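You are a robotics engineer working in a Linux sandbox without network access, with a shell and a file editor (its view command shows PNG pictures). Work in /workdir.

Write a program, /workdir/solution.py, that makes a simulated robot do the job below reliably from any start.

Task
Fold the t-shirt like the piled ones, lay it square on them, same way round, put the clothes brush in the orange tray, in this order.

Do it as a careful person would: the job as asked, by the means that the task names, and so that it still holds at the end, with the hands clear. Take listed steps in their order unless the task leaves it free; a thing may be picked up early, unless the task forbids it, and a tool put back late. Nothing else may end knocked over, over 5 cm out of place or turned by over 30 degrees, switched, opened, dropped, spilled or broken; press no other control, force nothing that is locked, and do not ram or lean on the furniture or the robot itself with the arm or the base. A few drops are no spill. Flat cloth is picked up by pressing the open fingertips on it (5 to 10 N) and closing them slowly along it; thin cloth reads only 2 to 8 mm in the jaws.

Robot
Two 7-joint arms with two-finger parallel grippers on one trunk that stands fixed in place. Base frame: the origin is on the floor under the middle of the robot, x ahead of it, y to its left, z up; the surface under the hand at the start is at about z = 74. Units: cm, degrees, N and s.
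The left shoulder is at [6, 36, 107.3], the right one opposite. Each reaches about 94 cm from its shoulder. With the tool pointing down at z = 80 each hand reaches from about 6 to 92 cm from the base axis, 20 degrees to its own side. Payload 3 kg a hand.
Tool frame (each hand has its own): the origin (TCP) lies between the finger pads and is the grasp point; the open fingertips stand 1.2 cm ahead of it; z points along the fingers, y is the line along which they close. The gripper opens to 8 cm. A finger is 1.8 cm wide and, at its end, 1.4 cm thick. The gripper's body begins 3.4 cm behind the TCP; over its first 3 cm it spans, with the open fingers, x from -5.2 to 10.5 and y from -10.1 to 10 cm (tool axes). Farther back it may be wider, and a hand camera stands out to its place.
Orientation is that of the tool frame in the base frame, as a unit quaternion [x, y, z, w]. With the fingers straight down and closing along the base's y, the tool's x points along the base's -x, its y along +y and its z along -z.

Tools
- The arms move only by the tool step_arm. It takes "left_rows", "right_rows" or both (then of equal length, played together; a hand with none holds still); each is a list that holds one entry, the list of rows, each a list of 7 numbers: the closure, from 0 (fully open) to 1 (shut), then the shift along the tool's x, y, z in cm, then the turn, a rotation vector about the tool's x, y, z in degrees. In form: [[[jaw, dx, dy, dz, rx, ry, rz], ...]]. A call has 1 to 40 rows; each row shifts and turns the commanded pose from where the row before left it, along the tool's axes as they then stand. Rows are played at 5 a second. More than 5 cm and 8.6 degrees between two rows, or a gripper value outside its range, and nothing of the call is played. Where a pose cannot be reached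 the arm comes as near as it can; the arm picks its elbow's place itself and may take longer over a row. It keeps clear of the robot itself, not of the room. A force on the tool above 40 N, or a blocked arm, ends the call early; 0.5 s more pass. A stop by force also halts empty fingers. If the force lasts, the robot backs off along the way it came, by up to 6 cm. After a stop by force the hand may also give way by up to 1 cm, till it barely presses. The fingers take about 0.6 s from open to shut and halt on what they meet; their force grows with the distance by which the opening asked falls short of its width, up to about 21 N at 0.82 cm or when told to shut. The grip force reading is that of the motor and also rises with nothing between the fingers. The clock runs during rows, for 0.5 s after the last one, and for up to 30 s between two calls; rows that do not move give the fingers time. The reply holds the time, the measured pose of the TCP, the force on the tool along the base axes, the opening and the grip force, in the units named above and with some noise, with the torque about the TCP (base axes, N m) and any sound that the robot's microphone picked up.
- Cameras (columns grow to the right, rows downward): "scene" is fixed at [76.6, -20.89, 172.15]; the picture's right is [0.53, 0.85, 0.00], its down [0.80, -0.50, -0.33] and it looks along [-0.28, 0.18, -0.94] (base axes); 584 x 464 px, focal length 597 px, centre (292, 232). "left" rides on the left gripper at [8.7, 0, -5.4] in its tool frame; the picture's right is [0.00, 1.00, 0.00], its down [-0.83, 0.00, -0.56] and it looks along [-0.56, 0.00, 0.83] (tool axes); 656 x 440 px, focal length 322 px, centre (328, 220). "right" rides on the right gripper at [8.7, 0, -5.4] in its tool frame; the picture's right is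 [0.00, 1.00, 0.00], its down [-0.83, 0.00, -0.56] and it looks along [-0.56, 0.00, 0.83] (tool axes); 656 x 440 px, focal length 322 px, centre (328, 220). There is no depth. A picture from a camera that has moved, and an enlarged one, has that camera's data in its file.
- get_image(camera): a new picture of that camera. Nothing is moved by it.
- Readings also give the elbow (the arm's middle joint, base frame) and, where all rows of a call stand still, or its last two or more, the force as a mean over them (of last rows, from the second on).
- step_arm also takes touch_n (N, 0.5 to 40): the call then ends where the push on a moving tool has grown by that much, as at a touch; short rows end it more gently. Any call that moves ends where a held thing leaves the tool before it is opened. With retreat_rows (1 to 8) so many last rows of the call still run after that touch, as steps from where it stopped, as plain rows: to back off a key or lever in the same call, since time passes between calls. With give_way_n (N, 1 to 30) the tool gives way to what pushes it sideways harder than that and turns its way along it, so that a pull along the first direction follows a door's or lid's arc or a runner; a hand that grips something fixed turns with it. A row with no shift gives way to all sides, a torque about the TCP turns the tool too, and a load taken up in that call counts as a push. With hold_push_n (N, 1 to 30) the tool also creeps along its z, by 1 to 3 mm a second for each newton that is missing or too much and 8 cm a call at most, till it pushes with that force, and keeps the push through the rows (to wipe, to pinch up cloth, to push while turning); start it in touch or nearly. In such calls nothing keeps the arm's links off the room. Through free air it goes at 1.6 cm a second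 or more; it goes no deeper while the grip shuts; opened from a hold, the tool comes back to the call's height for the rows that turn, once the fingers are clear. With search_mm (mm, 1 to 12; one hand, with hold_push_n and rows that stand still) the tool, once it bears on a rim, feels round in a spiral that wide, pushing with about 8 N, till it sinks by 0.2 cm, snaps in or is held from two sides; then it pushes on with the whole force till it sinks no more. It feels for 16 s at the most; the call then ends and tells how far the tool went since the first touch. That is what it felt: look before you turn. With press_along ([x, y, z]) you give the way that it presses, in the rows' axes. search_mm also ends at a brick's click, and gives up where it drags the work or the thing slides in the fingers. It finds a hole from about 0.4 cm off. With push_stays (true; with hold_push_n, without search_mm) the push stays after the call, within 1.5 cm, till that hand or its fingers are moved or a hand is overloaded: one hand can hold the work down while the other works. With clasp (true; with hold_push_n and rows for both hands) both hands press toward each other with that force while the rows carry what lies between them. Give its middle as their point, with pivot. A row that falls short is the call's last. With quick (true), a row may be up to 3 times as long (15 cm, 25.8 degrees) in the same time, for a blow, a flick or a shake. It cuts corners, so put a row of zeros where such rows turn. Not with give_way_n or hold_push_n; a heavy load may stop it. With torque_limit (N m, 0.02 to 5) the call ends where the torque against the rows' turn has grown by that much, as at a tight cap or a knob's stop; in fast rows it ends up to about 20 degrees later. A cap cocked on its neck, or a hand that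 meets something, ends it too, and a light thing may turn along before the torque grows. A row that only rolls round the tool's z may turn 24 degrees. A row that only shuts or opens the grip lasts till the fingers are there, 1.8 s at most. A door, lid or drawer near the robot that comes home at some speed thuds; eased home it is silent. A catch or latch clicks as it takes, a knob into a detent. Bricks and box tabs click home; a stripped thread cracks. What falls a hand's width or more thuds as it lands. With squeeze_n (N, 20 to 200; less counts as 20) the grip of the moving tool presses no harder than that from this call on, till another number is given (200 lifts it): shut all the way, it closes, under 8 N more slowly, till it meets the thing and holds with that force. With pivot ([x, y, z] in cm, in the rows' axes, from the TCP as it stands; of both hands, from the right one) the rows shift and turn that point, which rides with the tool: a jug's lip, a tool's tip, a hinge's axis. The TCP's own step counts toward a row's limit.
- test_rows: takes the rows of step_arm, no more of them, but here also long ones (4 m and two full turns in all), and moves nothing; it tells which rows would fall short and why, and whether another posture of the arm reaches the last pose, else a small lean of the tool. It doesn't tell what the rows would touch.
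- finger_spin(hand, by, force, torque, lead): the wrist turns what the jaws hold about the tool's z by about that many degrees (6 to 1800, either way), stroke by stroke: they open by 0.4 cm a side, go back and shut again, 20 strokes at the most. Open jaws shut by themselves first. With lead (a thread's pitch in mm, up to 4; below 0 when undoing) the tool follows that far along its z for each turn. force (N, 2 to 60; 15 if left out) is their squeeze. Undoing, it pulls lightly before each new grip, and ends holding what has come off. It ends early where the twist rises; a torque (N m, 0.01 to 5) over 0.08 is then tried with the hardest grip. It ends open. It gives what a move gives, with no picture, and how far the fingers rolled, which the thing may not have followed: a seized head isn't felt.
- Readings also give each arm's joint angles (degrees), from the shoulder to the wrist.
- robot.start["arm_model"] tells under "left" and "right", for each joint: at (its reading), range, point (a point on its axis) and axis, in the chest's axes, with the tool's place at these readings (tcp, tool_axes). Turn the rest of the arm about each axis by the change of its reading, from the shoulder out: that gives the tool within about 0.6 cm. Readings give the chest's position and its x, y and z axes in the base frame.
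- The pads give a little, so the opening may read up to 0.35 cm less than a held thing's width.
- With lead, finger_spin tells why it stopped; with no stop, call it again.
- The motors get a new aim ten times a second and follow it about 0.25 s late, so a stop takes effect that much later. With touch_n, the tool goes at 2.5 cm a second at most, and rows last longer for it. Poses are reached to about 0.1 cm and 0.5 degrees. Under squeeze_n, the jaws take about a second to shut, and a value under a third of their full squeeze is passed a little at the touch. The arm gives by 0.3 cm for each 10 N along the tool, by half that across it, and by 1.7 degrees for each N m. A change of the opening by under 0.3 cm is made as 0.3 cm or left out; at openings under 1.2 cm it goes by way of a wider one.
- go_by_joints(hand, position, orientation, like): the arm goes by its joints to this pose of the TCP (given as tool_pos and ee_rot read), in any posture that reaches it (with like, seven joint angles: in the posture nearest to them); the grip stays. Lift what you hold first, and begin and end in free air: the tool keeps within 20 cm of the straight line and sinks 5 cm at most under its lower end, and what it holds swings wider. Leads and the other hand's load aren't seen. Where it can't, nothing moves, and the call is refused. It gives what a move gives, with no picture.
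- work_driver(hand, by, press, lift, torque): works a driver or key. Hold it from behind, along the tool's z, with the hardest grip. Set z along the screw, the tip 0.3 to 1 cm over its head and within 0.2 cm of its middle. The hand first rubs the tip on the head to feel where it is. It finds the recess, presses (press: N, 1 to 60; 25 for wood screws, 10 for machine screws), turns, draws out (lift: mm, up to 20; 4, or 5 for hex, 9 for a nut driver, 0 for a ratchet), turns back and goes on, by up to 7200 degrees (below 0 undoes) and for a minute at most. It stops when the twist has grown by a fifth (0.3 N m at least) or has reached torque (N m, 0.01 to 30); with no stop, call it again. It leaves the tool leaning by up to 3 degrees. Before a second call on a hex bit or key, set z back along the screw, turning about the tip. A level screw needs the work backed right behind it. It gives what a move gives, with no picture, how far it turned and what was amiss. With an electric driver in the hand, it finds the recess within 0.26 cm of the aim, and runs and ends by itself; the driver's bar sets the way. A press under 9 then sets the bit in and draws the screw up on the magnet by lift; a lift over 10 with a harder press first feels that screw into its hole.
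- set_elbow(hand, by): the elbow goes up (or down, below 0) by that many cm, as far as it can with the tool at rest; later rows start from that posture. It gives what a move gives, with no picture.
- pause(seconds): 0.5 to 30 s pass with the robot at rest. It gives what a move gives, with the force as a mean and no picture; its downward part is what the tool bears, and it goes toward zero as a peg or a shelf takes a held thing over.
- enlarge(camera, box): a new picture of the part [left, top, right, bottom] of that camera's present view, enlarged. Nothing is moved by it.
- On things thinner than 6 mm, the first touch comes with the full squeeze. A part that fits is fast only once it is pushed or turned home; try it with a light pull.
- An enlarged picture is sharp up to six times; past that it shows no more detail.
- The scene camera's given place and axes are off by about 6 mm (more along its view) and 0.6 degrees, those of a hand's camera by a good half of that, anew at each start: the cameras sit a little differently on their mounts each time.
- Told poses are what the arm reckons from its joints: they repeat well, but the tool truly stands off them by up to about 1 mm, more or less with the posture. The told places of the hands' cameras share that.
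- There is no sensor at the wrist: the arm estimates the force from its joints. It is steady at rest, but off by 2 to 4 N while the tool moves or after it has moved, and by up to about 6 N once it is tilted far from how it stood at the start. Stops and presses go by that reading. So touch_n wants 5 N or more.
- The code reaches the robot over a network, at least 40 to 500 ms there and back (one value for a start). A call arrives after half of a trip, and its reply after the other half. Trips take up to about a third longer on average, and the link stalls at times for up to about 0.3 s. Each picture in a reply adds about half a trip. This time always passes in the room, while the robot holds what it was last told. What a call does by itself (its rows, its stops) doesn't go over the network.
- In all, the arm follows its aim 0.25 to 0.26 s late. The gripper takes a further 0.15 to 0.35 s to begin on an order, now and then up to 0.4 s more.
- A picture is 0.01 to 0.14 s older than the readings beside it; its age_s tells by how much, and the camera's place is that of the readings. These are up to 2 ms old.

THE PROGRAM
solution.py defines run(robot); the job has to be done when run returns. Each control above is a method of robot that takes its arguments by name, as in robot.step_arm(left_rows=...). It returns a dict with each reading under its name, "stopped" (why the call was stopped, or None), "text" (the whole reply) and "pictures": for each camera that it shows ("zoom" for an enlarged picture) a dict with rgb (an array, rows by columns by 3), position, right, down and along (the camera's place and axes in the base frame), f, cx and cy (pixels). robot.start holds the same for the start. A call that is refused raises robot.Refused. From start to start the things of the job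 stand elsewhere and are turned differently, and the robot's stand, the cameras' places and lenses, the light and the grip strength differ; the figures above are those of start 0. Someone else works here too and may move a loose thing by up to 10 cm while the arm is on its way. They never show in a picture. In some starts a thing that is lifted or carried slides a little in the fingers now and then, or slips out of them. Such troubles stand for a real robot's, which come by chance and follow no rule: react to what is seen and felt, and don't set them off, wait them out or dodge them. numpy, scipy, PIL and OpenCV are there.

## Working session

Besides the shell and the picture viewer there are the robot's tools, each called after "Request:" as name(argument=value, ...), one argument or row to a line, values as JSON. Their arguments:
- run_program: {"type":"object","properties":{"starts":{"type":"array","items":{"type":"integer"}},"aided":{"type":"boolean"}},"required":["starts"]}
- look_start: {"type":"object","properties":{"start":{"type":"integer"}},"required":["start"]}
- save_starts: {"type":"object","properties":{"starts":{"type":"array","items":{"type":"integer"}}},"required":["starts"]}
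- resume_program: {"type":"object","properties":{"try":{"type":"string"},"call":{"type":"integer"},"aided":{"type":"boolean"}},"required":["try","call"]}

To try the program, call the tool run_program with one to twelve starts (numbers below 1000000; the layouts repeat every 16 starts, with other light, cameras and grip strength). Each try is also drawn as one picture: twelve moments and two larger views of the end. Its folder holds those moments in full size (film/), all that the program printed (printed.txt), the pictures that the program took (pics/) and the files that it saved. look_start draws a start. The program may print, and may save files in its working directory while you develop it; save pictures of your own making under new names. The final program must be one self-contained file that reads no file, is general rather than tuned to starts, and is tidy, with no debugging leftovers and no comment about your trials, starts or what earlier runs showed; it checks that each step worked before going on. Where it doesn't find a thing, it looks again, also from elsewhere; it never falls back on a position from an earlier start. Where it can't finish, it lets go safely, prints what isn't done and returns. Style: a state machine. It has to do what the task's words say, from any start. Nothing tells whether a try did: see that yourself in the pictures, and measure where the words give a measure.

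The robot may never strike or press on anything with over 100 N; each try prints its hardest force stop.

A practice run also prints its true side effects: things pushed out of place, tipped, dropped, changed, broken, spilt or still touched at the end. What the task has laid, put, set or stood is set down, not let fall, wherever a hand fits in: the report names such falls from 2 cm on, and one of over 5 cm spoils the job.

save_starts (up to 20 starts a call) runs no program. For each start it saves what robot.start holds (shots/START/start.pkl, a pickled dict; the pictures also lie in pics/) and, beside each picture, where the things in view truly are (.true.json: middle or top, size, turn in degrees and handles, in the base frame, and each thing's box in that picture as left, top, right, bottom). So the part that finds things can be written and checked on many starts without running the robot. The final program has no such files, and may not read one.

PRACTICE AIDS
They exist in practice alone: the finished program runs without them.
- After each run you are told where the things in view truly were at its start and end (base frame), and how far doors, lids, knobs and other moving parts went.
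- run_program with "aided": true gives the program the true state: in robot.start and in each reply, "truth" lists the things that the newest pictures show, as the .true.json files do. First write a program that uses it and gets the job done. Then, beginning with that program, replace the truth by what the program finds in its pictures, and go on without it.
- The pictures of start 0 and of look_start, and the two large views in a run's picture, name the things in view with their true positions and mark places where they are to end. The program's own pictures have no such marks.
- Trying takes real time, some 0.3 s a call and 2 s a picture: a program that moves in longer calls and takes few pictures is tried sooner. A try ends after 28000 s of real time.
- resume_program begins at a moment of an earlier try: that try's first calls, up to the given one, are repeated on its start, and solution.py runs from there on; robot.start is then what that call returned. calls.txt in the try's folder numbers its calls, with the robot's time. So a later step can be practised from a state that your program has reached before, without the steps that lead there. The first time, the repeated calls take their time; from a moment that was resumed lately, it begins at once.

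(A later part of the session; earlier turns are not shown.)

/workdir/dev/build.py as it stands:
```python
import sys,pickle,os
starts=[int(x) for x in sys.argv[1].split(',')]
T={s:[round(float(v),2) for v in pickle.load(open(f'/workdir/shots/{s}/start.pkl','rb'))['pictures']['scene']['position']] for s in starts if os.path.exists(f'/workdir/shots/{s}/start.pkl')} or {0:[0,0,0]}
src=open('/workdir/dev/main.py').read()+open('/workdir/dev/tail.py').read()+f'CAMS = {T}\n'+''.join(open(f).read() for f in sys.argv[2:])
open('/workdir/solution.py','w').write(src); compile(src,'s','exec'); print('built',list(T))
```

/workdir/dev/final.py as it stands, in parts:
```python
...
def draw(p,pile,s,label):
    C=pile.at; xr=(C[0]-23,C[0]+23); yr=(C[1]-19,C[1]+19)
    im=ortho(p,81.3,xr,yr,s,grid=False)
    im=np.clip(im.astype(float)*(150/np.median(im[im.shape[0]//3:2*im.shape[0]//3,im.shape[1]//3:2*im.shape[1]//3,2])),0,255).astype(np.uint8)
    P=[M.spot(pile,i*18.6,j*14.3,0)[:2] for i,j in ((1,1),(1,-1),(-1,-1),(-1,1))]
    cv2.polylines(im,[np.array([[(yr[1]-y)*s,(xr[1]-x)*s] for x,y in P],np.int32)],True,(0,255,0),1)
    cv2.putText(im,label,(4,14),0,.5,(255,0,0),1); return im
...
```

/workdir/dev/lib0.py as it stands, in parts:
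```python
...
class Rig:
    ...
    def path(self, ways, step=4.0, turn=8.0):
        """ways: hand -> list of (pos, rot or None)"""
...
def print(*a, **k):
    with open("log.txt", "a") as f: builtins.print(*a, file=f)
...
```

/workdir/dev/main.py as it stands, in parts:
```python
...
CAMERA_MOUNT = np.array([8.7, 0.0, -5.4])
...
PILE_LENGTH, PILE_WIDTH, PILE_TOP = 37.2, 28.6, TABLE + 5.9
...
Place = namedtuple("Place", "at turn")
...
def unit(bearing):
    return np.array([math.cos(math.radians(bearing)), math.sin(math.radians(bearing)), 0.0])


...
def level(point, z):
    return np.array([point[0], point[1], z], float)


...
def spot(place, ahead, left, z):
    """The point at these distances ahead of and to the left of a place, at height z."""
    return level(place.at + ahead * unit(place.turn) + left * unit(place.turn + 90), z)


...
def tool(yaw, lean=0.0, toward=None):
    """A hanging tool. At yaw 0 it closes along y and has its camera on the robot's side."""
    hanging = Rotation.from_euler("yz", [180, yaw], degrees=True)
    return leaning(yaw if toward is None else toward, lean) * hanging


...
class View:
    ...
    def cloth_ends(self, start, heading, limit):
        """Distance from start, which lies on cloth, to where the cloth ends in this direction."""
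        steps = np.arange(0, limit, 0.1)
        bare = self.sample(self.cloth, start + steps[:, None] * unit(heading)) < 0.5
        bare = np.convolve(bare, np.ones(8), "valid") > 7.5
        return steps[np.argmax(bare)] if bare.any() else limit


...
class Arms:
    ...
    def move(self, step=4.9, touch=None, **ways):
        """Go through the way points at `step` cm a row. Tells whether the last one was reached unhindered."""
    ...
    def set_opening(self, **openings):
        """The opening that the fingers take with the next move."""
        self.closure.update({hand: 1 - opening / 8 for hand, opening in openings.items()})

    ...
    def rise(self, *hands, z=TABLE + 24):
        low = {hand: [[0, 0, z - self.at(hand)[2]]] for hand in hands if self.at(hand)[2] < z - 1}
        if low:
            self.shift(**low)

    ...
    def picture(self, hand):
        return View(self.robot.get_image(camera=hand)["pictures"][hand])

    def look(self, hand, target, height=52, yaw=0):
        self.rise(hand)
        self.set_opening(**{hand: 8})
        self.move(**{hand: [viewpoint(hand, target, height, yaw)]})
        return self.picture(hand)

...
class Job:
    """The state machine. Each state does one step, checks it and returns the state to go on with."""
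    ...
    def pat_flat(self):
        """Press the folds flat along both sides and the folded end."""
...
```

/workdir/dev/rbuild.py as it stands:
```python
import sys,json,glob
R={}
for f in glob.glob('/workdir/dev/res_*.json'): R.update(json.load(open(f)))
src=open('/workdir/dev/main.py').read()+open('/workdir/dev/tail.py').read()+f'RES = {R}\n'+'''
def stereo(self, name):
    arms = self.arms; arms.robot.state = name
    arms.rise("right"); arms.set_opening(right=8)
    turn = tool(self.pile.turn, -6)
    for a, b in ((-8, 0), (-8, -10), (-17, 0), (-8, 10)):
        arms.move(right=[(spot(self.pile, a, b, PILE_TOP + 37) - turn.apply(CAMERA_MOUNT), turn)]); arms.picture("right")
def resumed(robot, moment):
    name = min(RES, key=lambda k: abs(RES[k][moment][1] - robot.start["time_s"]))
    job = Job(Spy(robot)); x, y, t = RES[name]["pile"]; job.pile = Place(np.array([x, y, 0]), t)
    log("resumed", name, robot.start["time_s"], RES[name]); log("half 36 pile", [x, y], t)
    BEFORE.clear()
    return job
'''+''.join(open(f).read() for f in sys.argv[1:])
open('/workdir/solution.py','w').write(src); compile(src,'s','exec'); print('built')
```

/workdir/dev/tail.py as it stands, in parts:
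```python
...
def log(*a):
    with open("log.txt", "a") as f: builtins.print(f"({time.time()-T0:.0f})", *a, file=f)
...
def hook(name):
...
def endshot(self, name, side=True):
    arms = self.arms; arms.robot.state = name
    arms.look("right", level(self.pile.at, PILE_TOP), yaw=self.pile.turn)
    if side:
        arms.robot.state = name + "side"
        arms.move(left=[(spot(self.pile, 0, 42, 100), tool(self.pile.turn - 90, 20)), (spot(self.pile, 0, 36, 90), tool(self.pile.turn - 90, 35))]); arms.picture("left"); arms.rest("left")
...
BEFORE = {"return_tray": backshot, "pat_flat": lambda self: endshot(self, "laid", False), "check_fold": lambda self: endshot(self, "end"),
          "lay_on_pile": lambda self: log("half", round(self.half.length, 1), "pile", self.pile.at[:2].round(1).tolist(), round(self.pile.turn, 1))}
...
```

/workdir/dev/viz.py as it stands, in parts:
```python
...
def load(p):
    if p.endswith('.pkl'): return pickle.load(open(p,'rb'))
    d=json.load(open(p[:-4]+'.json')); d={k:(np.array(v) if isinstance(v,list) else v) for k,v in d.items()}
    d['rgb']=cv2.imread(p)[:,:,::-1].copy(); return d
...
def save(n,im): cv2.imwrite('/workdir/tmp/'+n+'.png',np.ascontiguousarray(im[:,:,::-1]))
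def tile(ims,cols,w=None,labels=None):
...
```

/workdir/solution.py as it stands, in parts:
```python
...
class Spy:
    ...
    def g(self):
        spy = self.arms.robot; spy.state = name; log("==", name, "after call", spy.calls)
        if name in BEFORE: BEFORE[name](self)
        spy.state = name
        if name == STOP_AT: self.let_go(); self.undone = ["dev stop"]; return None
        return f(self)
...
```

View /workdir/tmp/a.png

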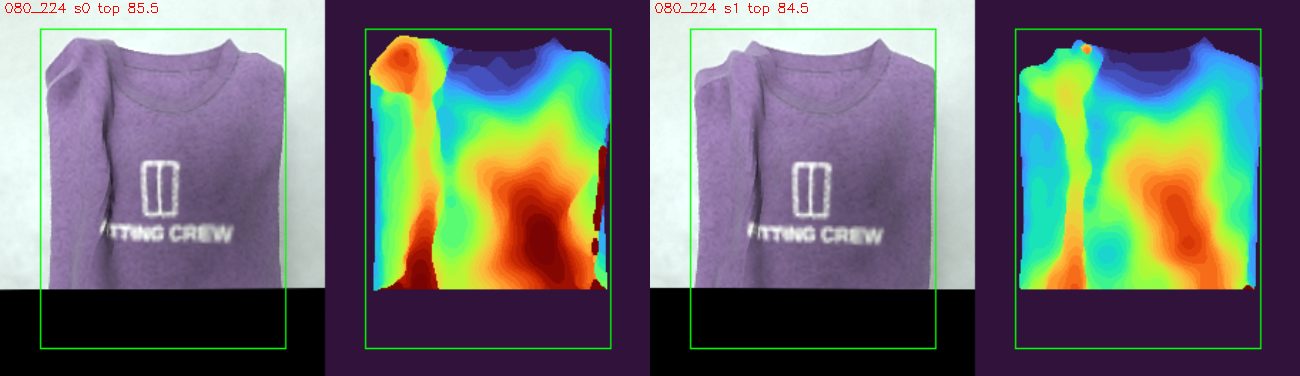

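```bash
cd /workdir/dev; python3 - <<'E'
import glob,re,os,numpy as np,json
runs=sorted({d.split('/')[-1][:3] for d in glob.glob('/workdir/runs/0*')})
for r in runs:
    if int(r)<50: continue
    ds=glob.glob(f'/workdir/runs/{r}_*'); F=[json.load(open(d+'/feat.json')) for d in ds if os.path.exists(d+'/feat.json')]
    if not F: continue
    s=open(ds[0]+'/solution.py').read(); g={}
    try: exec(compile(s,'s','exec'),g)
    except Exception as e: print(r,e); continue
    print(r,len(F),'SF',g.get('SIDE_FOLD'),'var' if s.count('def variant')>1 else '',[tuple(x[1:3]) for x in g['SWEEP'][2:]])
    print('     ',*[f"{k} {np.nanmean([f.get(k,np.nan) for f in F]):.1f}±{np.nanstd([f.get(k,np.nan) for f in F]):.1f}" for k in ('py','le','leM','ri','riM','top','tilt')])
E
```

```text
057 12 SF 13.0  [(3.4, 26.5), (9.5, 21), (17.3, 12.5), (23.8, 6), (25.7, 3.5)]
      py -0.8±1.6 le 13.9±0.7 leM 14.7±0.7 ri 13.8±0.8 riM 14.4±0.9 top 84.6±0.8 tilt 0.4±2.5
066 5 SF 13.0  [(13, 37), (3, 26.5), (9.5, 21), (17.3, 12.5), (23.8, 6), (25.9, 3.5)]
      py -0.3±0.4 le 13.9±0.2 leM 14.6±0.2 ri 13.3±0.0 riM 13.6±0.2 top 84.5±0.4 tilt 0.0±0.8
068 12 SF 13.0  [(11.3, 37), (1.8, 26.5), (9, 21), (17.3, 12.5), (23.9, 6), (26, 3.5)]
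      py -0.3±0.8 le 14.3±0.5 leM 14.8±0.5 ri 14.7±0.8 riM 15.4±1.1 top 84.5±0.4 tilt -0.3±2.4
069 12 SF 13.0  [(12, 37), (2.3, 26.5), (9, 21), (17.3, 12.5), (23.9, 6), (26, 3.5)]
      py -0.3±0.9 le 14.2±0.6 leM 14.8±0.6 ri 14.7±0.7 riM 15.2±0.6 top 84.0±0.3 tilt -1.8±3.1
070 12 SF 13.0 var [(12, 37), (2.3, 26.5), (9, 21), (17.3, 12.5), (23.9, 6), (26, 3.5)]
      py -0.2±0.7 le 14.3±0.7 leM 14.9±0.6 ri 14.2±0.7 riM 14.5±0.9 top 84.4±0.4 tilt -1.1±2.3
071 12 SF 13.0  [(12, 37), (2.1, 26.5), (9, 21), (17.3, 12.5), (23.9, 6), (26, 3.5)]
      py -0.6±0.8 le 14.5±0.8 leM 15.2±0.7 ri 14.0±0.7 riM 14.7±0.8 top 84.3±0.4 tilt -0.2±2.6
072 12 SF 12.2  [(12, 36.2), (2.1, 25.7), (8.8, 20.6), (16.5, 12.5), (23.1, 6), (25.2, 3.5)]
      py -0.1±0.7 le 13.6±0.4 leM 14.4±0.7 ri 14.1±0.7 riM 14.6±1.0 top 84.4±0.3 tilt 0.9±2.0
```

```bash
cd /workdir/dev; sed -i 's/turn = tool(self.pile.turn, -6)/turn = tool(self.pile.turn, -16)/; s/((-8, 0), (-8, -10), (-17, 0), (-8, 10))/((-10, 0), (-10, -10), (-17, 0), (-10, 10))/; s/PILE_TOP + 37/PILE_TOP + 39/' rbuild.py
cat > r1.py <<'E'
def pat(self, pats, z=2.2, smear=0.0, opening=5.6):
    arms, turn = self.arms, tool(self.pile.turn + 90)
    arms.set_opening(right=opening)
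    for along, across in pats:
        arms.move(4, right=[(spot(self.pile, along, across + s, PILE_TOP + h), turn) for h, s in ((7.5, 0), (z + .1, 0), (z, smear / 2), (z, smear), (7.5, smear))])
def run(robot):
    job = resumed(robot, "laid")
    pat(job, [(5, -5), (-3, -5), (-11, -5), (-11, 0), (-3, 0), (-11, 6), (0, 6), (10, 7)], z=2.6)
    stereo(job, "s0")
    job.pat_flat()
    stereo(job, "s1")
    pat(job, [(10, 10), (0, 10), (-11, 10)], z=2.4, smear=2)
    stereo(job, "s2")
E
python3 rbuild.py r1.py
```

```text
built
```

Request:
resume_program(
  try="079_start224",
  call=93,
  aided=true,
)

```text
start 224: the program ran to its end; ended at 283 s after 46 calls; force stops 0; side effects: crew pile was pushed out of place; picture: runs/081_start224/film.png
truly, at the start (base frame, cm): purple t-shirt middle [63.6, -33.6, 75.1], its own corners (two of the hem, then the upper outer ends) [[61.9, -19.8, 77.4], [93.6, -29.3, 74.2], [54.4, -3.1, 74.1], [64.2, -67.0, 74.1]], the middle of its top edge [42.0, -39.3, 74.2], 53% lying open; clothes brush middle [58.6, 3.2, 75.8], turned 172.0 degrees; crew tray top [77.0, 10.0, 74.4], turned -90.0 degrees; orange tray middle [77.0, 10.0, 75.7], turned -90.0 degrees
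truly, at the end (base frame, cm): purple t-shirt middle [53.0, -36.1, 81.2], its own corners (two of the hem, then the upper outer ends) [[63.8, -32.9, 80.3], [63.3, -37.1, 80.0], [57.0, -35.7, 80.0], [61.3, -38.6, 80.9]], the middle of its top edge [71.6, -35.4, 80.0], 28% lying open; clothes brush middle [80.6, 28.4, 75.8], turned 91.0 degrees; crew tray top [80.1, 10.0, 74.4], turned -90.0 degrees; folded purple t-shirt middle [54.8, -35.1, 78.9], turned -90.0 degrees; folded purple t-shirt middle [53.8, -35.8, 76.9], turned -89.0 degrees; folded purple t-shirt middle [53.3, -36.4, 75.0], turned -91.0 degrees
```

```bash
cd /workdir/dev; python3 hmap.py 81 s0,s1,s2 2
```

```text
(no output)
```

View /workdir/tmp/a.png

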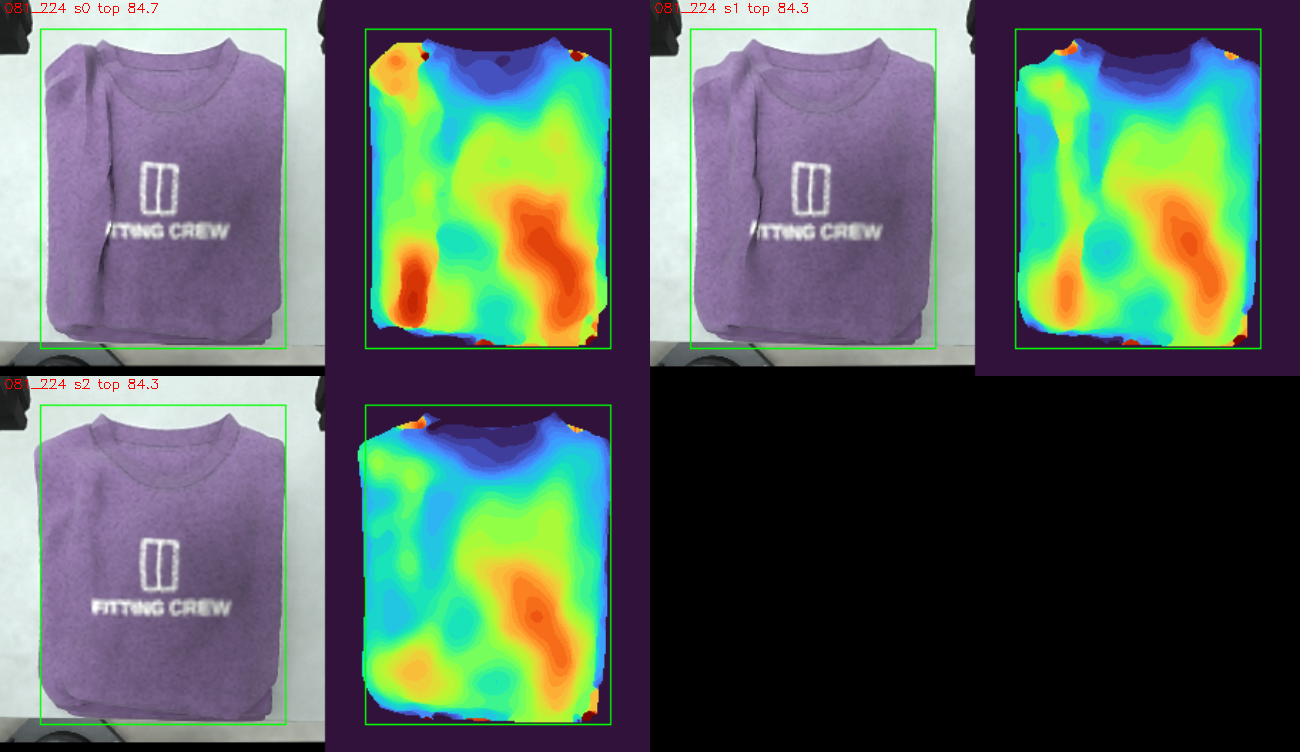

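```bash
cd /workdir/dev; cat > v.py <<'E'
STOP_AT = "return_pile"
def stereo(self, name):
    arms = self.arms; arms.robot.state = name
    arms.rise("right"); arms.set_opening(right=8)
    turn = tool(self.pile.turn, -16)
    for a, b in ((-10, 0), (-10, -10), (-17, 0), (-10, 10)):
        arms.move(right=[(spot(self.pile, a, b, PILE_TOP + 39) - turn.apply(CAMERA_MOUNT), turn)]); arms.picture("right")
def edge_at(view, pile, along, across, outward):
    start = spot(pile, along, across, PILE_TOP + 1.5); heading = pile.turn + outward
    inside = (start - pile.at) @ unit(heading)
    return inside + np.percentile([view.cloth_ends(start + k * unit(heading + 90), heading, 14) for k in range(-4, 5)], 75)
def pat_flat(self):
    arms, pile = self.arms, self.pile
    turn = tool(pile.turn + 90)
    for rnd in range(2):
        stereo(self, f"s{rnd}"); arms.robot.state = f"look{rnd}"
        view = arms.look("right", level(pile.at, PILE_TOP), yaw=pile.turn)
        arms.set_opening(right=5.6); out = []
        for along, across in [(11, -11), (0, -11), (-11, -11), (-12, -4), (-12, 4), (-11, 11), (0, 11), (11, 11)]:
            ahead = left = 0.0; e = f = 0
            if abs(across) > 10:
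                side = math.copysign(1, across)
                e = edge_at(view, pile, along * 0.85, across, 90 * side)
                left = side * np.clip(1.7 * (np.clip(e, *((14.3, 15.0) if side > 0 else (0, 14.5))) - e), -2.5, 2)
            if along < -10:
                f = edge_at(view, pile, along, across * 0.85, 180)
                ahead = np.clip(1.7 * (f - 18.6), 0, 2.5)
            out.append(f"{e:.1f}/{f:.1f}>{left:.1f}/{ahead:.1f}")
            if rnd and math.hypot(ahead, left) < 0.8: continue
            arms.move(4, right=[(spot(pile, along + s * ahead, across + s * left, PILE_TOP + z), turn) for s, z in ((-.5, 7.5), (-.5, 2.4), (0, 2.3), (.5, 2.3), (.5, 2.3), (.5, 7.5))])
        log("strokes", *out)
    stereo(self, "s2")
    return self.check_fold
Job.pat_flat = pat_flat; hook("pat_flat")
BEFORE.pop("pat_flat"); BEFORE["check_fold"] = lambda self: endshot(self, "end", False)
E
python3 build.py 0 v.py
```

```text
built [0]
```

Request:
run_program(
  starts=[1,211,212,214,219,223,224,225,226,227,228,231],
  aided=true,
)

```text
start 1: the program ran to its end; ended at 262 s after 141 calls; force stops 1, the hardest at 40 N; side effects: crew pile was pushed out of place; crew tray was pushed out of place; picture: runs/082_start1/film.png
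truly, at the start (base frame, cm): purple t-shirt middle [48.0, -17.5, 75.1], its own corners (two of the hem, then the upper outer ends) [[46.2, -3.7, 77.4], [77.9, -13.1, 74.2], [38.7, 12.9, 74.1], [48.8, -50.9, 74.1]], the middle of its top edge [26.4, -23.4, 74.2], 53% lying open; clothes brush middle [41.1, 28.7, 75.8], turned 164.0 degrees; crew tray top [62.0, 25.0, 74.4], turned -90.0 degrees; orange tray middle [62.0, 25.0, 75.7], turned -90.0 degrees
truly, at the end (base frame, cm): purple t-shirt middle [48.8, -35.5, 81.0], its own corners (two of the hem, then the upper outer ends) [[61.5, -35.1, 80.0], [62.7, -40.8, 80.0], [53.1, -37.2, 80.0], [56.0, -40.2, 81.9]], the middle of its top edge [66.9, -34.4, 80.0], 28% lying open; clothes brush middle [71.1, 44.6, 75.8], turned 90.0 degrees; crew tray top [73.0, 24.9, 74.4], turned -90.0 degrees; folded purple t-shirt middle [50.6, -35.1, 78.9], turned -94.0 degrees; folded purple t-shirt middle [50.7, -34.5, 76.9], turned -93.0 degrees; folded purple t-shirt middle [50.2, -35.1, 75.0], turned -95.0 degrees; orange tray middle [73.0, 24.9, 75.7], turned -90.0 degrees
Not done: dev stop

start 211: the program ran to its end; ended at 250 s after 138 calls; force stops 0; side effects: crew pile was pushed out of place; picture: runs/082_start211/film.png
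truly, at the start (base frame, cm): purple t-shirt middle [63.1, -28.2, 75.1], its own corners (two of the hem, then the upper outer ends) [[61.2, -14.4, 77.4], [93.0, -23.7, 74.2], [53.7, 2.2, 74.1], [64.0, -61.6, 74.1]], the middle of its top edge [41.5, -34.2, 74.2], 53% lying open; clothes brush middle [47.3, 12.5, 75.8], turned -86.0 degrees; crew tray top [77.0, 15.0, 74.4], turned -90.0 degrees; orange tray middle [77.0, 15.0, 75.7], turned -90.0 degrees
truly, at the end (base frame, cm): purple t-shirt middle [51.0, -35.1, 81.2], its own corners (two of the hem, then the upper outer ends) [[63.5, -30.4, 80.0], [61.1, -33.8, 81.0], [56.3, -33.8, 80.0], [57.8, -36.6, 81.8]], the middle of its top edge [69.6, -34.1, 80.0], 28% lying open; clothes brush middle [80.0, 33.3, 75.8], turned -90.0 degrees; crew tray top [79.3, 14.8, 74.4], turned -90.0 degrees; folded purple t-shirt middle [54.2, -34.3, 78.9], turned -90.0 degrees; folded purple t-shirt middle [53.7, -34.5, 76.9], turned -89.0 degrees; folded purple t-shirt middle [53.1, -35.1, 75.0], turned -92.0 degrees
Not done: dev stop

start 212: the program ran to its end; ended at 235 s after 138 calls; force stops 0; side effects: crew pile was pushed out of place; picture: runs/082_start212/film.png
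truly, at the start (base frame, cm): purple t-shirt middle [55.3, -23.1, 75.1], its own corners (two of the hem, then the upper outer ends) [[53.7, -9.2, 77.4], [85.3, -19.0, 74.2], [46.4, 7.5, 74.1], [55.7, -56.5, 74.1]], the middle of its top edge [33.6, -28.7, 74.2], 53% lying open; clothes brush middle [48.0, 19.1, 75.8], turned 22.0 degrees; crew tray top [72.0, 20.0, 74.4], turned -90.0 degrees; orange tray middle [72.0, 20.0, 75.7], turned -90.0 degrees
truly, at the end (base frame, cm): purple t-shirt middle [50.7, -36.2, 81.2], its own corners (two of the hem, then the upper outer ends) [[61.1, -31.6, 80.4], [61.6, -36.9, 80.0], [54.9, -35.0, 80.0], [58.0, -40.1, 82.1]], the middle of its top edge [69.4, -36.1, 80.0], 28% lying open; clothes brush middle [76.0, 38.8, 75.8], turned 90.0 degrees; crew tray top [74.7, 20.1, 74.4], turned -90.0 degrees; folded purple t-shirt middle [53.2, -35.0, 78.9], turned -92.0 degrees; folded purple t-shirt middle [53.3, -34.4, 76.9], turned -91.0 degrees; folded purple t-shirt middle [52.7, -35.0, 75.0], turned -94.0 degrees
Not done: dev stop

start 214: the program ran to its end; ended at 265 s after 141 calls; force stops 0; side effects: crew pile was pushed out of place; picture: runs/082_start214/film.png
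truly, at the start (base frame, cm): purple t-shirt middle [56.8, -29.4, 75.1], its own corners (two of the hem, then the upper outer ends) [[55.1, -15.6, 77.4], [86.7, -25.1, 74.2], [47.6, 1.1, 74.1], [57.4, -62.8, 74.1]], the middle of its top edge [35.2, -35.2, 74.2], 53% lying open; clothes brush middle [46.6, 9.2, 75.8], turned -176.0 degrees; crew tray top [72.0, 15.0, 74.4], turned -90.0 degrees; orange tray middle [72.0, 15.0, 75.7], turned -90.0 degrees
truly, at the end (base frame, cm): purple t-shirt middle [52.8, -36.1, 81.2], its own corners (two of the hem, then the upper outer ends) [[67.8, -28.0, 80.0], [64.8, -36.3, 80.0], [55.9, -35.0, 80.0], [61.3, -39.8, 81.6]], the middle of its top edge [69.9, -35.1, 80.1], 26% lying open; clothes brush middle [75.8, 33.8, 75.8], turned -90.0 degrees; crew tray top [74.8, 15.0, 74.4], turned -90.0 degrees; folded purple t-shirt middle [53.6, -34.9, 78.9], turned -90.0 degrees; folded purple t-shirt middle [53.7, -34.4, 76.9], turned -89.0 degrees; folded purple t-shirt middle [53.2, -35.0, 75.0], turned -92.0 degrees
Not done: dev stop

start 219: the program ran to its end; ended at 306 s after 153 calls; force stops 0; side effects: crew tray was pushed out of place; crew pile was pushed out of place; picture: runs/082_start219/film.png
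truly, at the start (base frame, cm): purple t-shirt middle [46.8, -24.4, 75.1], its own corners (two of the hem, then the upper outer ends) [[45.0, -10.6, 77.4], [76.7, -20.1, 74.2], [37.6, 6.1, 74.1], [47.4, -57.8, 74.1]], the middle of its top edge [25.2, -30.2, 74.2], 53% lying open; clothes brush middle [38.0, 24.7, 75.8], turned 9.0 degrees; crew tray top [62.0, 20.0, 74.4], turned -90.0 degrees; orange tray middle [62.0, 20.0, 75.7], turned -90.0 degrees
truly, at the end (base frame, cm): purple t-shirt middle [46.2, -37.3, 81.2], its own corners (two of the hem, then the upper outer ends) [[44.1, -38.3, 81.2], [43.2, -33.4, 80.0], [55.0, -33.8, 80.0], [56.1, -40.3, 81.6]], the middle of its top edge [67.0, -38.0, 80.0], 30% lying open; clothes brush middle [71.0, 38.8, 75.8], turned 90.0 degrees; crew tray top [72.9, 20.0, 74.4], turned -90.0 degrees; folded purple t-shirt middle [51.3, -35.1, 78.9], turned -93.0 degrees; folded purple t-shirt middle [51.4, -34.5, 76.9], turned -92.0 degrees; folded purple t-shirt middle [50.7, -35.0, 75.0], turned -95.0 degrees; orange tray middle [72.9, 20.0, 75.7], turned -90.0 degrees
Trouble in check_fold: the t-shirt's front is not in the middle of the pile
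Trouble in check_fold: the t-shirt's front is not in the middle of the pile
Not done: dev stop

start 223: the program ran to its end; ended at 237 s after 140 calls; force stops 0; side effects: crew pile was pushed out of place; picture: runs/082_start223/film.png
truly, at the start (base frame, cm): purple t-shirt middle [62.5, -27.8, 75.1], its own corners (two of the hem, then the upper outer ends) [[60.8, -14.0, 77.4], [92.5, -23.6, 74.2], [53.4, 2.7, 74.3], [63.0, -61.2, 74.1]], the middle of its top edge [40.9, -33.5, 74.2], 53% lying open; clothes brush middle [56.6, 5.9, 75.8], turned -3.0 degrees; crew tray top [77.0, 15.0, 74.4], turned -90.0 degrees; orange tray middle [77.0, 15.0, 75.7], turned -90.0 degrees
truly, at the end (base frame, cm): purple t-shirt middle [52.7, -34.9, 81.3], its own corners (two of the hem, then the upper outer ends) [[64.6, -31.3, 80.4], [65.0, -35.3, 80.0], [58.2, -33.2, 80.0], [59.9, -37.7, 82.1]], the middle of its top edge [71.3, -33.0, 80.0], 27% lying open; clothes brush middle [80.8, 33.9, 75.8], turned -90.0 degrees; crew tray top [80.3, 15.0, 74.4], turned -90.0 degrees; folded purple t-shirt middle [54.1, -33.9, 78.9], turned -88.0 degrees; folded purple t-shirt middle [53.4, -34.4, 76.9], turned -88.0 degrees; folded purple t-shirt middle [52.8, -35.0, 75.0], turned -91.0 degrees
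Not done: dev stop

start 224: the program ran to its end; ended at 276 s after 140 calls; force stops 0; side effects: crew pile was pushed out of place; picture: runs/082_start224/film.png
truly, at the start (base frame, cm): purple t-shirt middle [63.6, -33.6, 75.1], its own corners (two of the hem, then the upper outer ends) [[61.9, -19.8, 77.4], [93.6, -29.3, 74.2], [54.4, -3.1, 74.1], [64.2, -67.0, 74.1]], the middle of its top edge [42.0, -39.3, 74.2], 53% lying open; clothes brush middle [58.6, 3.2, 75.8], turned 172.0 degrees; crew tray top [77.0, 10.0, 74.4], turned -90.0 degrees; orange tray middle [77.0, 10.0, 75.7], turned -90.0 degrees
truly, at the end (base frame, cm): purple t-shirt middle [51.9, -36.4, 81.4], its own corners (two of the hem, then the upper outer ends) [[64.3, -33.8, 80.0], [62.9, -35.1, 80.0], [57.4, -36.9, 80.0], [57.8, -39.1, 81.5]], the middle of its top edge [70.6, -34.0, 80.0], 27% lying open; clothes brush middle [80.6, 28.5, 75.8], turned 90.0 degrees; crew tray top [80.0, 10.0, 74.4], turned -90.0 degrees; folded purple t-shirt middle [54.9, -35.0, 78.9], turned -90.0 degrees; folded purple t-shirt middle [54.0, -35.6, 76.9], turned -89.0 degrees; folded purple t-shirt middle [53.4, -36.2, 75.0], turned -92.0 degrees
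Not done: dev stop

start 225: the program ran to its end; ended at 254 s after 141 calls; force stops 1, the hardest at 40 N; side effects: crew tray was pushed out of place; crew pile was pushed out of place; picture: runs/082_start225/film.png
truly, at the start (base frame, cm): purple t-shirt middle [48.0, -17.5, 75.1], its own corners (two of the hem, then the upper outer ends) [[46.2, -3.7, 77.4], [77.9, -13.1, 74.2], [38.7, 12.9, 74.1], [48.8, -50.9, 74.1]], the middle of its top edge [26.4, -23.4, 74.2], 53% lying open; clothes brush middle [41.1, 28.7, 75.8], turned 164.0 degrees; crew tray top [62.0, 25.0, 74.4], turned -90.0 degrees; orange tray middle [62.0, 25.0, 75.7], turned -90.0 degrees
truly, at the end (base frame, cm): purple t-shirt middle [48.3, -35.8, 81.2], its own corners (two of the hem, then the upper outer ends) [[59.9, -34.2, 80.1], [53.7, -36.3, 81.0], [54.2, -38.4, 80.0], [56.4, -39.6, 81.3]], the middle of its top edge [67.6, -33.9, 80.0], 29% lying open; clothes brush middle [71.1, 44.2, 75.8], turned 90.0 degrees; crew tray top [73.0, 25.0, 74.4], turned -90.0 degrees; folded purple t-shirt middle [50.9, -35.0, 78.9], turned -94.0 degrees; folded purple t-shirt middle [51.0, -34.5, 76.9], turned -93.0 degrees; folded purple t-shirt middle [50.4, -35.0, 75.0], turned -96.0 degrees; orange tray middle [73.0, 25.0, 75.7], turned -90.0 degrees
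Not done: dev stop

start 226: the program ran to its end; ended at 271 s after 140 calls; force stops 0; side effects: crew pile was pushed out of place; picture: runs/082_start226/film.png
truly, at the start (base frame, cm): purple t-shirt middle [61.8, -19.4, 75.1], its own corners (two of the hem, then the upper outer ends) [[60.0, -5.6, 77.4], [91.7, -15.1, 74.2], [52.6, 11.1, 74.1], [62.4, -52.8, 74.1]], the middle of its top edge [40.2, -25.2, 74.2], 53% lying open; clothes brush middle [63.0, 28.0, 75.8], turned -25.0 degrees; crew tray top [77.0, 25.0, 74.4], turned -90.0 degrees; orange tray middle [77.0, 25.0, 75.7], turned -90.0 degrees
truly, at the end (base frame, cm): purple t-shirt middle [51.4, -35.9, 81.3], its own corners (two of the hem, then the upper outer ends) [[64.9, -31.8, 80.0], [58.4, -32.9, 80.0], [55.0, -36.2, 80.0], [60.2, -39.9, 81.7]], the middle of its top edge [69.5, -34.3, 80.0], 26% lying open; clothes brush middle [80.7, 43.9, 75.8], turned -90.0 degrees; crew tray top [79.8, 25.0, 74.4], turned -90.0 degrees; folded purple t-shirt middle [53.5, -34.9, 78.9], turned -90.0 degrees; folded purple t-shirt middle [53.5, -34.5, 76.9], turned -89.0 degrees; folded purple t-shirt middle [53.0, -35.1, 75.0], turned -92.0 degrees
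Not done: dev stop

start 227: the program ran to its end; ended at 285 s after 140 calls; force stops 0; side effects: crew pile was pushed out of place; picture: runs/082_start227/film.png
truly, at the start (base frame, cm): purple t-shirt middle [63.1, -28.2, 75.1], its own corners (two of the hem, then the upper outer ends) [[61.3, -14.4, 77.4], [93.0, -23.7, 74.2], [53.7, 2.2, 74.1], [64.0, -61.6, 74.1]], the middle of its top edge [41.5, -34.1, 74.2], 53% lying open; clothes brush middle [47.3, 12.5, 75.8], turned -86.0 degrees; crew tray top [77.0, 15.0, 74.4], turned -90.0 degrees; orange tray middle [77.0, 15.0, 75.7], turned -90.0 degrees
truly, at the end (base frame, cm): purple t-shirt middle [52.3, -34.8, 81.3], its own corners (two of the hem, then the upper outer ends) [[65.4, -30.7, 80.0], [63.9, -33.3, 80.0], [57.5, -33.5, 80.0], [60.0, -37.9, 82.3]], the middle of its top edge [71.3, -34.0, 80.0], 27% lying open; clothes brush middle [80.8, 33.7, 75.8], turned -90.0 degrees; crew tray top [80.2, 15.0, 74.4], turned -90.0 degrees; folded purple t-shirt middle [54.1, -33.9, 78.9], turned -90.0 degrees; folded purple t-shirt middle [53.8, -34.3, 76.9], turned -90.0 degrees; folded purple t-shirt middle [53.2, -35.0, 75.0], turned -93.0 degrees
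Not done: dev stop

start 228: the program ran to its end; ended at 260 s after 140 calls; force stops 0; side effects: crew pile was pushed out of place; picture: runs/082_start228/film.png
truly, at the start (base frame, cm): purple t-shirt middle [55.3, -23.1, 75.1], its own corners (two of the hem, then the upper outer ends) [[53.7, -9.2, 77.4], [85.3, -19.0, 74.2], [46.4, 7.5, 74.1], [55.7, -56.5, 74.1]], the middle of its top edge [33.6, -28.7, 74.2], 53% lying open; clothes brush middle [48.0, 19.1, 75.8], turned 22.0 degrees; crew tray top [72.0, 20.0, 74.4], turned -90.0 degrees; orange tray middle [72.0, 20.0, 75.7], turned -90.0 degrees
truly, at the end (base frame, cm): purple t-shirt middle [51.2, -35.4, 81.2], its own corners (two of the hem, then the upper outer ends) [[63.2, -32.6, 80.0], [61.5, -35.2, 80.0], [56.3, -34.7, 80.0], [58.5, -39.1, 82.4]], the middle of its top edge [70.5, -35.4, 80.0], 28% lying open; clothes brush middle [76.2, 38.8, 75.8], turned 89.0 degrees; crew tray top [75.4, 19.9, 74.4], turned -90.0 degrees; folded purple t-shirt middle [53.2, -35.0, 78.9], turned -92.0 degrees; folded purple t-shirt middle [53.3, -34.4, 76.9], turned -91.0 degrees; folded purple t-shirt middle [52.7, -35.0, 75.0], turned -94.0 degrees
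Not done: dev stop

start 231: the program ran to its end; ended at 315 s after 149 calls; force stops 0; side effects: crew pile was pushed out of place; picture: runs/082_start231/film.png
truly, at the start (base frame, cm): purple t-shirt middle [61.8, -24.4, 75.1], its own corners (two of the hem, then the upper outer ends) [[60.0, -10.6, 77.4], [91.7, -20.1, 74.2], [52.6, 6.1, 74.1], [62.4, -57.8, 74.1]], the middle of its top edge [40.2, -30.2, 74.2], 53% lying open; clothes brush middle [60.7, 17.6, 75.8], turned -176.0 degrees; crew tray top [77.0, 20.0, 74.4], turned -90.0 degrees; orange tray middle [77.0, 20.0, 75.7], turned -90.0 degrees
truly, at the end (base frame, cm): purple t-shirt middle [51.9, -35.4, 81.4], its own corners (two of the hem, then the upper outer ends) [[62.3, -34.3, 81.3], [62.9, -34.8, 81.1], [57.0, -32.4, 80.0], [60.1, -37.1, 81.7]], the middle of its top edge [70.6, -36.5, 80.0], 27% lying open; clothes brush middle [81.5, 39.0, 75.8], turned -90.0 degrees; crew tray top [79.9, 20.2, 74.4], turned -90.0 degrees; folded purple t-shirt middle [54.8, -33.9, 78.9], turned -92.0 degrees; folded purple t-shirt middle [54.5, -34.5, 76.9], turned -90.0 degrees; folded purple t-shirt middle [54.1, -35.1, 75.0], turned -93.0 degrees
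Not done: dev stop
```

```bash
cd /workdir/dev; for d in ../runs/082_*; do echo $(basename $d) $(grep -a "half " $d/log.txt | cut -d' ' -f2-); grep -a strokes $d/log.txt | cut -d' ' -f3- | sed 's/\/0.0>/>/g; s/0.0\/0.0/-/g; s/\/0.0//g'; done; cat > ba.py <<'E'
from final import *
import re
ims=[]
for d in [d for r in sys.argv[1].split(',') for d in sorted(glob.glob(f'/workdir/runs/{int(r):03d}_*'),key=lambda d:int(d.split('start')[-1]))]:
    if len(sys.argv)>4 and d.split('start')[1] not in sys.argv[4].split(','): continue
    m=re.findall(r'half \S+ pile \[(\S+), (\S+)\] (\S+)',open(d+'/log.txt').read())[-1]; pile=M.Place(np.array([float(m[0]),float(m[1]),0]),float(m[2]))
    for n in sys.argv[2].split(','):
        f=sorted(glob.glob(f'{d}/snap_*_{n}_right.pkl'))
        if f: ims.append(draw(load(f[-1]),pile,min(12,1330/38/int(sys.argv[3])),d.split('start')[1]+' '+n))
save('a',tile(ims,int(sys.argv[3])))
E
python3 ba.py 82 look0,end 6
```

```text
082_start1 == fold_in_half after call 44 half 36.6 pile [51.0, -35.1] -3.8
13.6>-- 14.0>-- 14.0/18.1>-- 0.0/18.0>- 0.0/18.2>- 13.0/18.6>2.0 13.3>1.7 13.9>0.7
13.5>-- 14.1>-- 14.1/18.1>-- 0.0/17.8>- 0.0/18.2>- 13.8/18.9>0.8/0.5 14.3>- 15.0>-
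082_start211 == fold_in_half after call 43 half 35.8 pile [53.8, -34.1] 0.5
13.7>-- 13.6>-- 13.3/19.3>-0.0/1.2 0.0/19.1>0.0/0.8 0.0/18.3>- 13.8/18.7>0.9/0.2 14.2>0.2 14.3>-
13.8>-- 13.9>-- 13.8/18.6>-- 0.0/18.2>- 0.0/18.4>- 14.0/18.8>0.5/0.3 14.3>- 14.6>-
082_start212 == fold_in_half after call 43 half 36.2 pile [53.2, -34.9] -2.2
14.0>-- 14.3>-- 14.2/19.0>-0.0/0.7 0.0/18.4>- 0.0/18.1>- 13.4/17.4>1.5 13.6>1.2 14.0>0.5
14.1>-- 14.6>0.2 14.4/18.3>-- 0.0/18.0>- 0.0/17.8>- 14.1/17.8>0.3 14.1>0.3 14.6>-
082_start214 == fold_in_half after call 43 half 36.2 pile [53.7, -35.7] 0.5
14.4>-- 14.2>-- 13.8/19.3>-0.0/1.2 0.0/18.8>0.0/0.3 0.0/17.6>- 12.9/17.4>2.0 13.3>1.7 13.6>1.2
14.1>-- 14.1>-- 13.8/18.6>-- 0.0/18.3>- 0.0/17.6>- 13.0/17.4>2.0 13.4>1.5 14.1>0.3
082_start219 == fold_in_half after call 43 half 36.4 pile [51.5, -35.6] -3.2
14.0>-- 13.5>-- 14.1/20.9>-0.0/2.5 0.0/20.9>0.0/2.5 0.0/20.1>0.0/2.5 12.5/19.3>2.0/1.2 13.1>2.0 13.4>1.5
14.2>-- 13.9>-- 15.1/20.9>1.0/2.5 0.0/20.1>0.0/2.5 0.0/20.2>0.0/2.5 12.7/19.2>2.0/1.0 13.2>1.9 13.4>1.5
082_start223 == fold_in_half after call 43 half 36.4 pile [54.6, -33.9] 2.5
13.6>-- 13.7>-- 13.3/17.8>-- 0.0/17.7>- 0.0/17.5>- 13.2/17.3>1.9 13.7>1.0 13.8>0.8
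13.7>-- 13.9>-- 13.7/17.9>-- 0.0/17.8>- 0.0/17.6>- 13.5/17.4>1.4 14.1>0.3 14.5>-
082_start224 == fold_in_half after call 43 half 36.7 pile [55.2, -35.6] 0.8
13.6>-- 13.5>-- 13.4/18.5>-- 0.0/17.9>- 0.0/17.6>- 13.0/17.8>2.0 13.3>1.7 13.5>1.4
13.6>-- 13.8>-- 13.7/18.4>-- 0.0/18.1>- 0.0/17.7>- 13.4/17.9>1.5 14.1>0.3 14.4>-
082_start225 == fold_in_half after call 44 half 36.6 pile [51.5, -35.0] -4.1
14.0>-- 14.4>-- 14.8/18.3>0.5 0.0/18.1>- 0.0/18.1>- 13.1/18.0>2.0 13.7>1.0 13.8>0.8
14.3>-- 14.9>0.7 15.0/17.8>0.8 0.0/17.9>- 0.0/18.1>- 14.1/18.2>0.3 14.8>- 15.2>-0.3
082_start226 == fold_in_half after call 43 half 35.9 pile [53.5, -35.0] -0.1
13.3>-- 13.2>-- 13.6/20.2>-0.0/2.5 0.0/20.7>0.0/2.5 0.0/19.6>0.0/1.7 12.8/17.6>2.0 13.1>2.0 13.5>1.4
13.3>-- 13.2>-- 13.7/17.6>-- 0.0/18.8>0.0/0.3 0.0/17.7>- 13.4/17.3>1.5 14.0>0.5 14.4>-
082_start227 == fold_in_half after call 43 half 36.3 pile [54.6, -34.3] 0.1
13.4>-- 13.0>-- 12.9/18.3>-- 0.0/18.6>- 0.0/18.2>- 13.0/17.6>2.0 13.4>1.5 13.5>1.4
13.4>-- 13.1>-- 13.0/18.3>-- 0.0/18.8>0.0/0.3 0.0/18.0>- 13.5/17.5>1.4 13.9>0.7 14.2>0.2
082_start228 == fold_in_half after call 43 half 36.8 pile [54.0, -34.8] -2.7
13.2>-- 13.2>-- 13.1/18.1>-- 0.0/17.9>- 0.0/17.5>- 13.2/17.3>1.9 13.4>1.5 13.7>1.0
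13.3>-- 13.2>-- 13.2/18.0>-- 0.0/17.9>- 0.0/17.5>- 13.8/17.5>0.9 14.1>0.3 14.2>0.2
082_start231 == fold_in_half after call 43 half 37.0 pile [55.1, -33.8] -1.2
13.5>-- 13.3>-- 13.1/18.1>-- 0.0/18.1>- 0.0/18.1>- 13.6/18.6>1.2 14.1>0.3 14.5>-
13.6>-- 13.6>-- 13.9/18.3>-- 0.0/18.2>- 0.0/18.8>0.0/0.3 13.5/18.9>1.4/0.5 14.0>0.5 14.5>-
```

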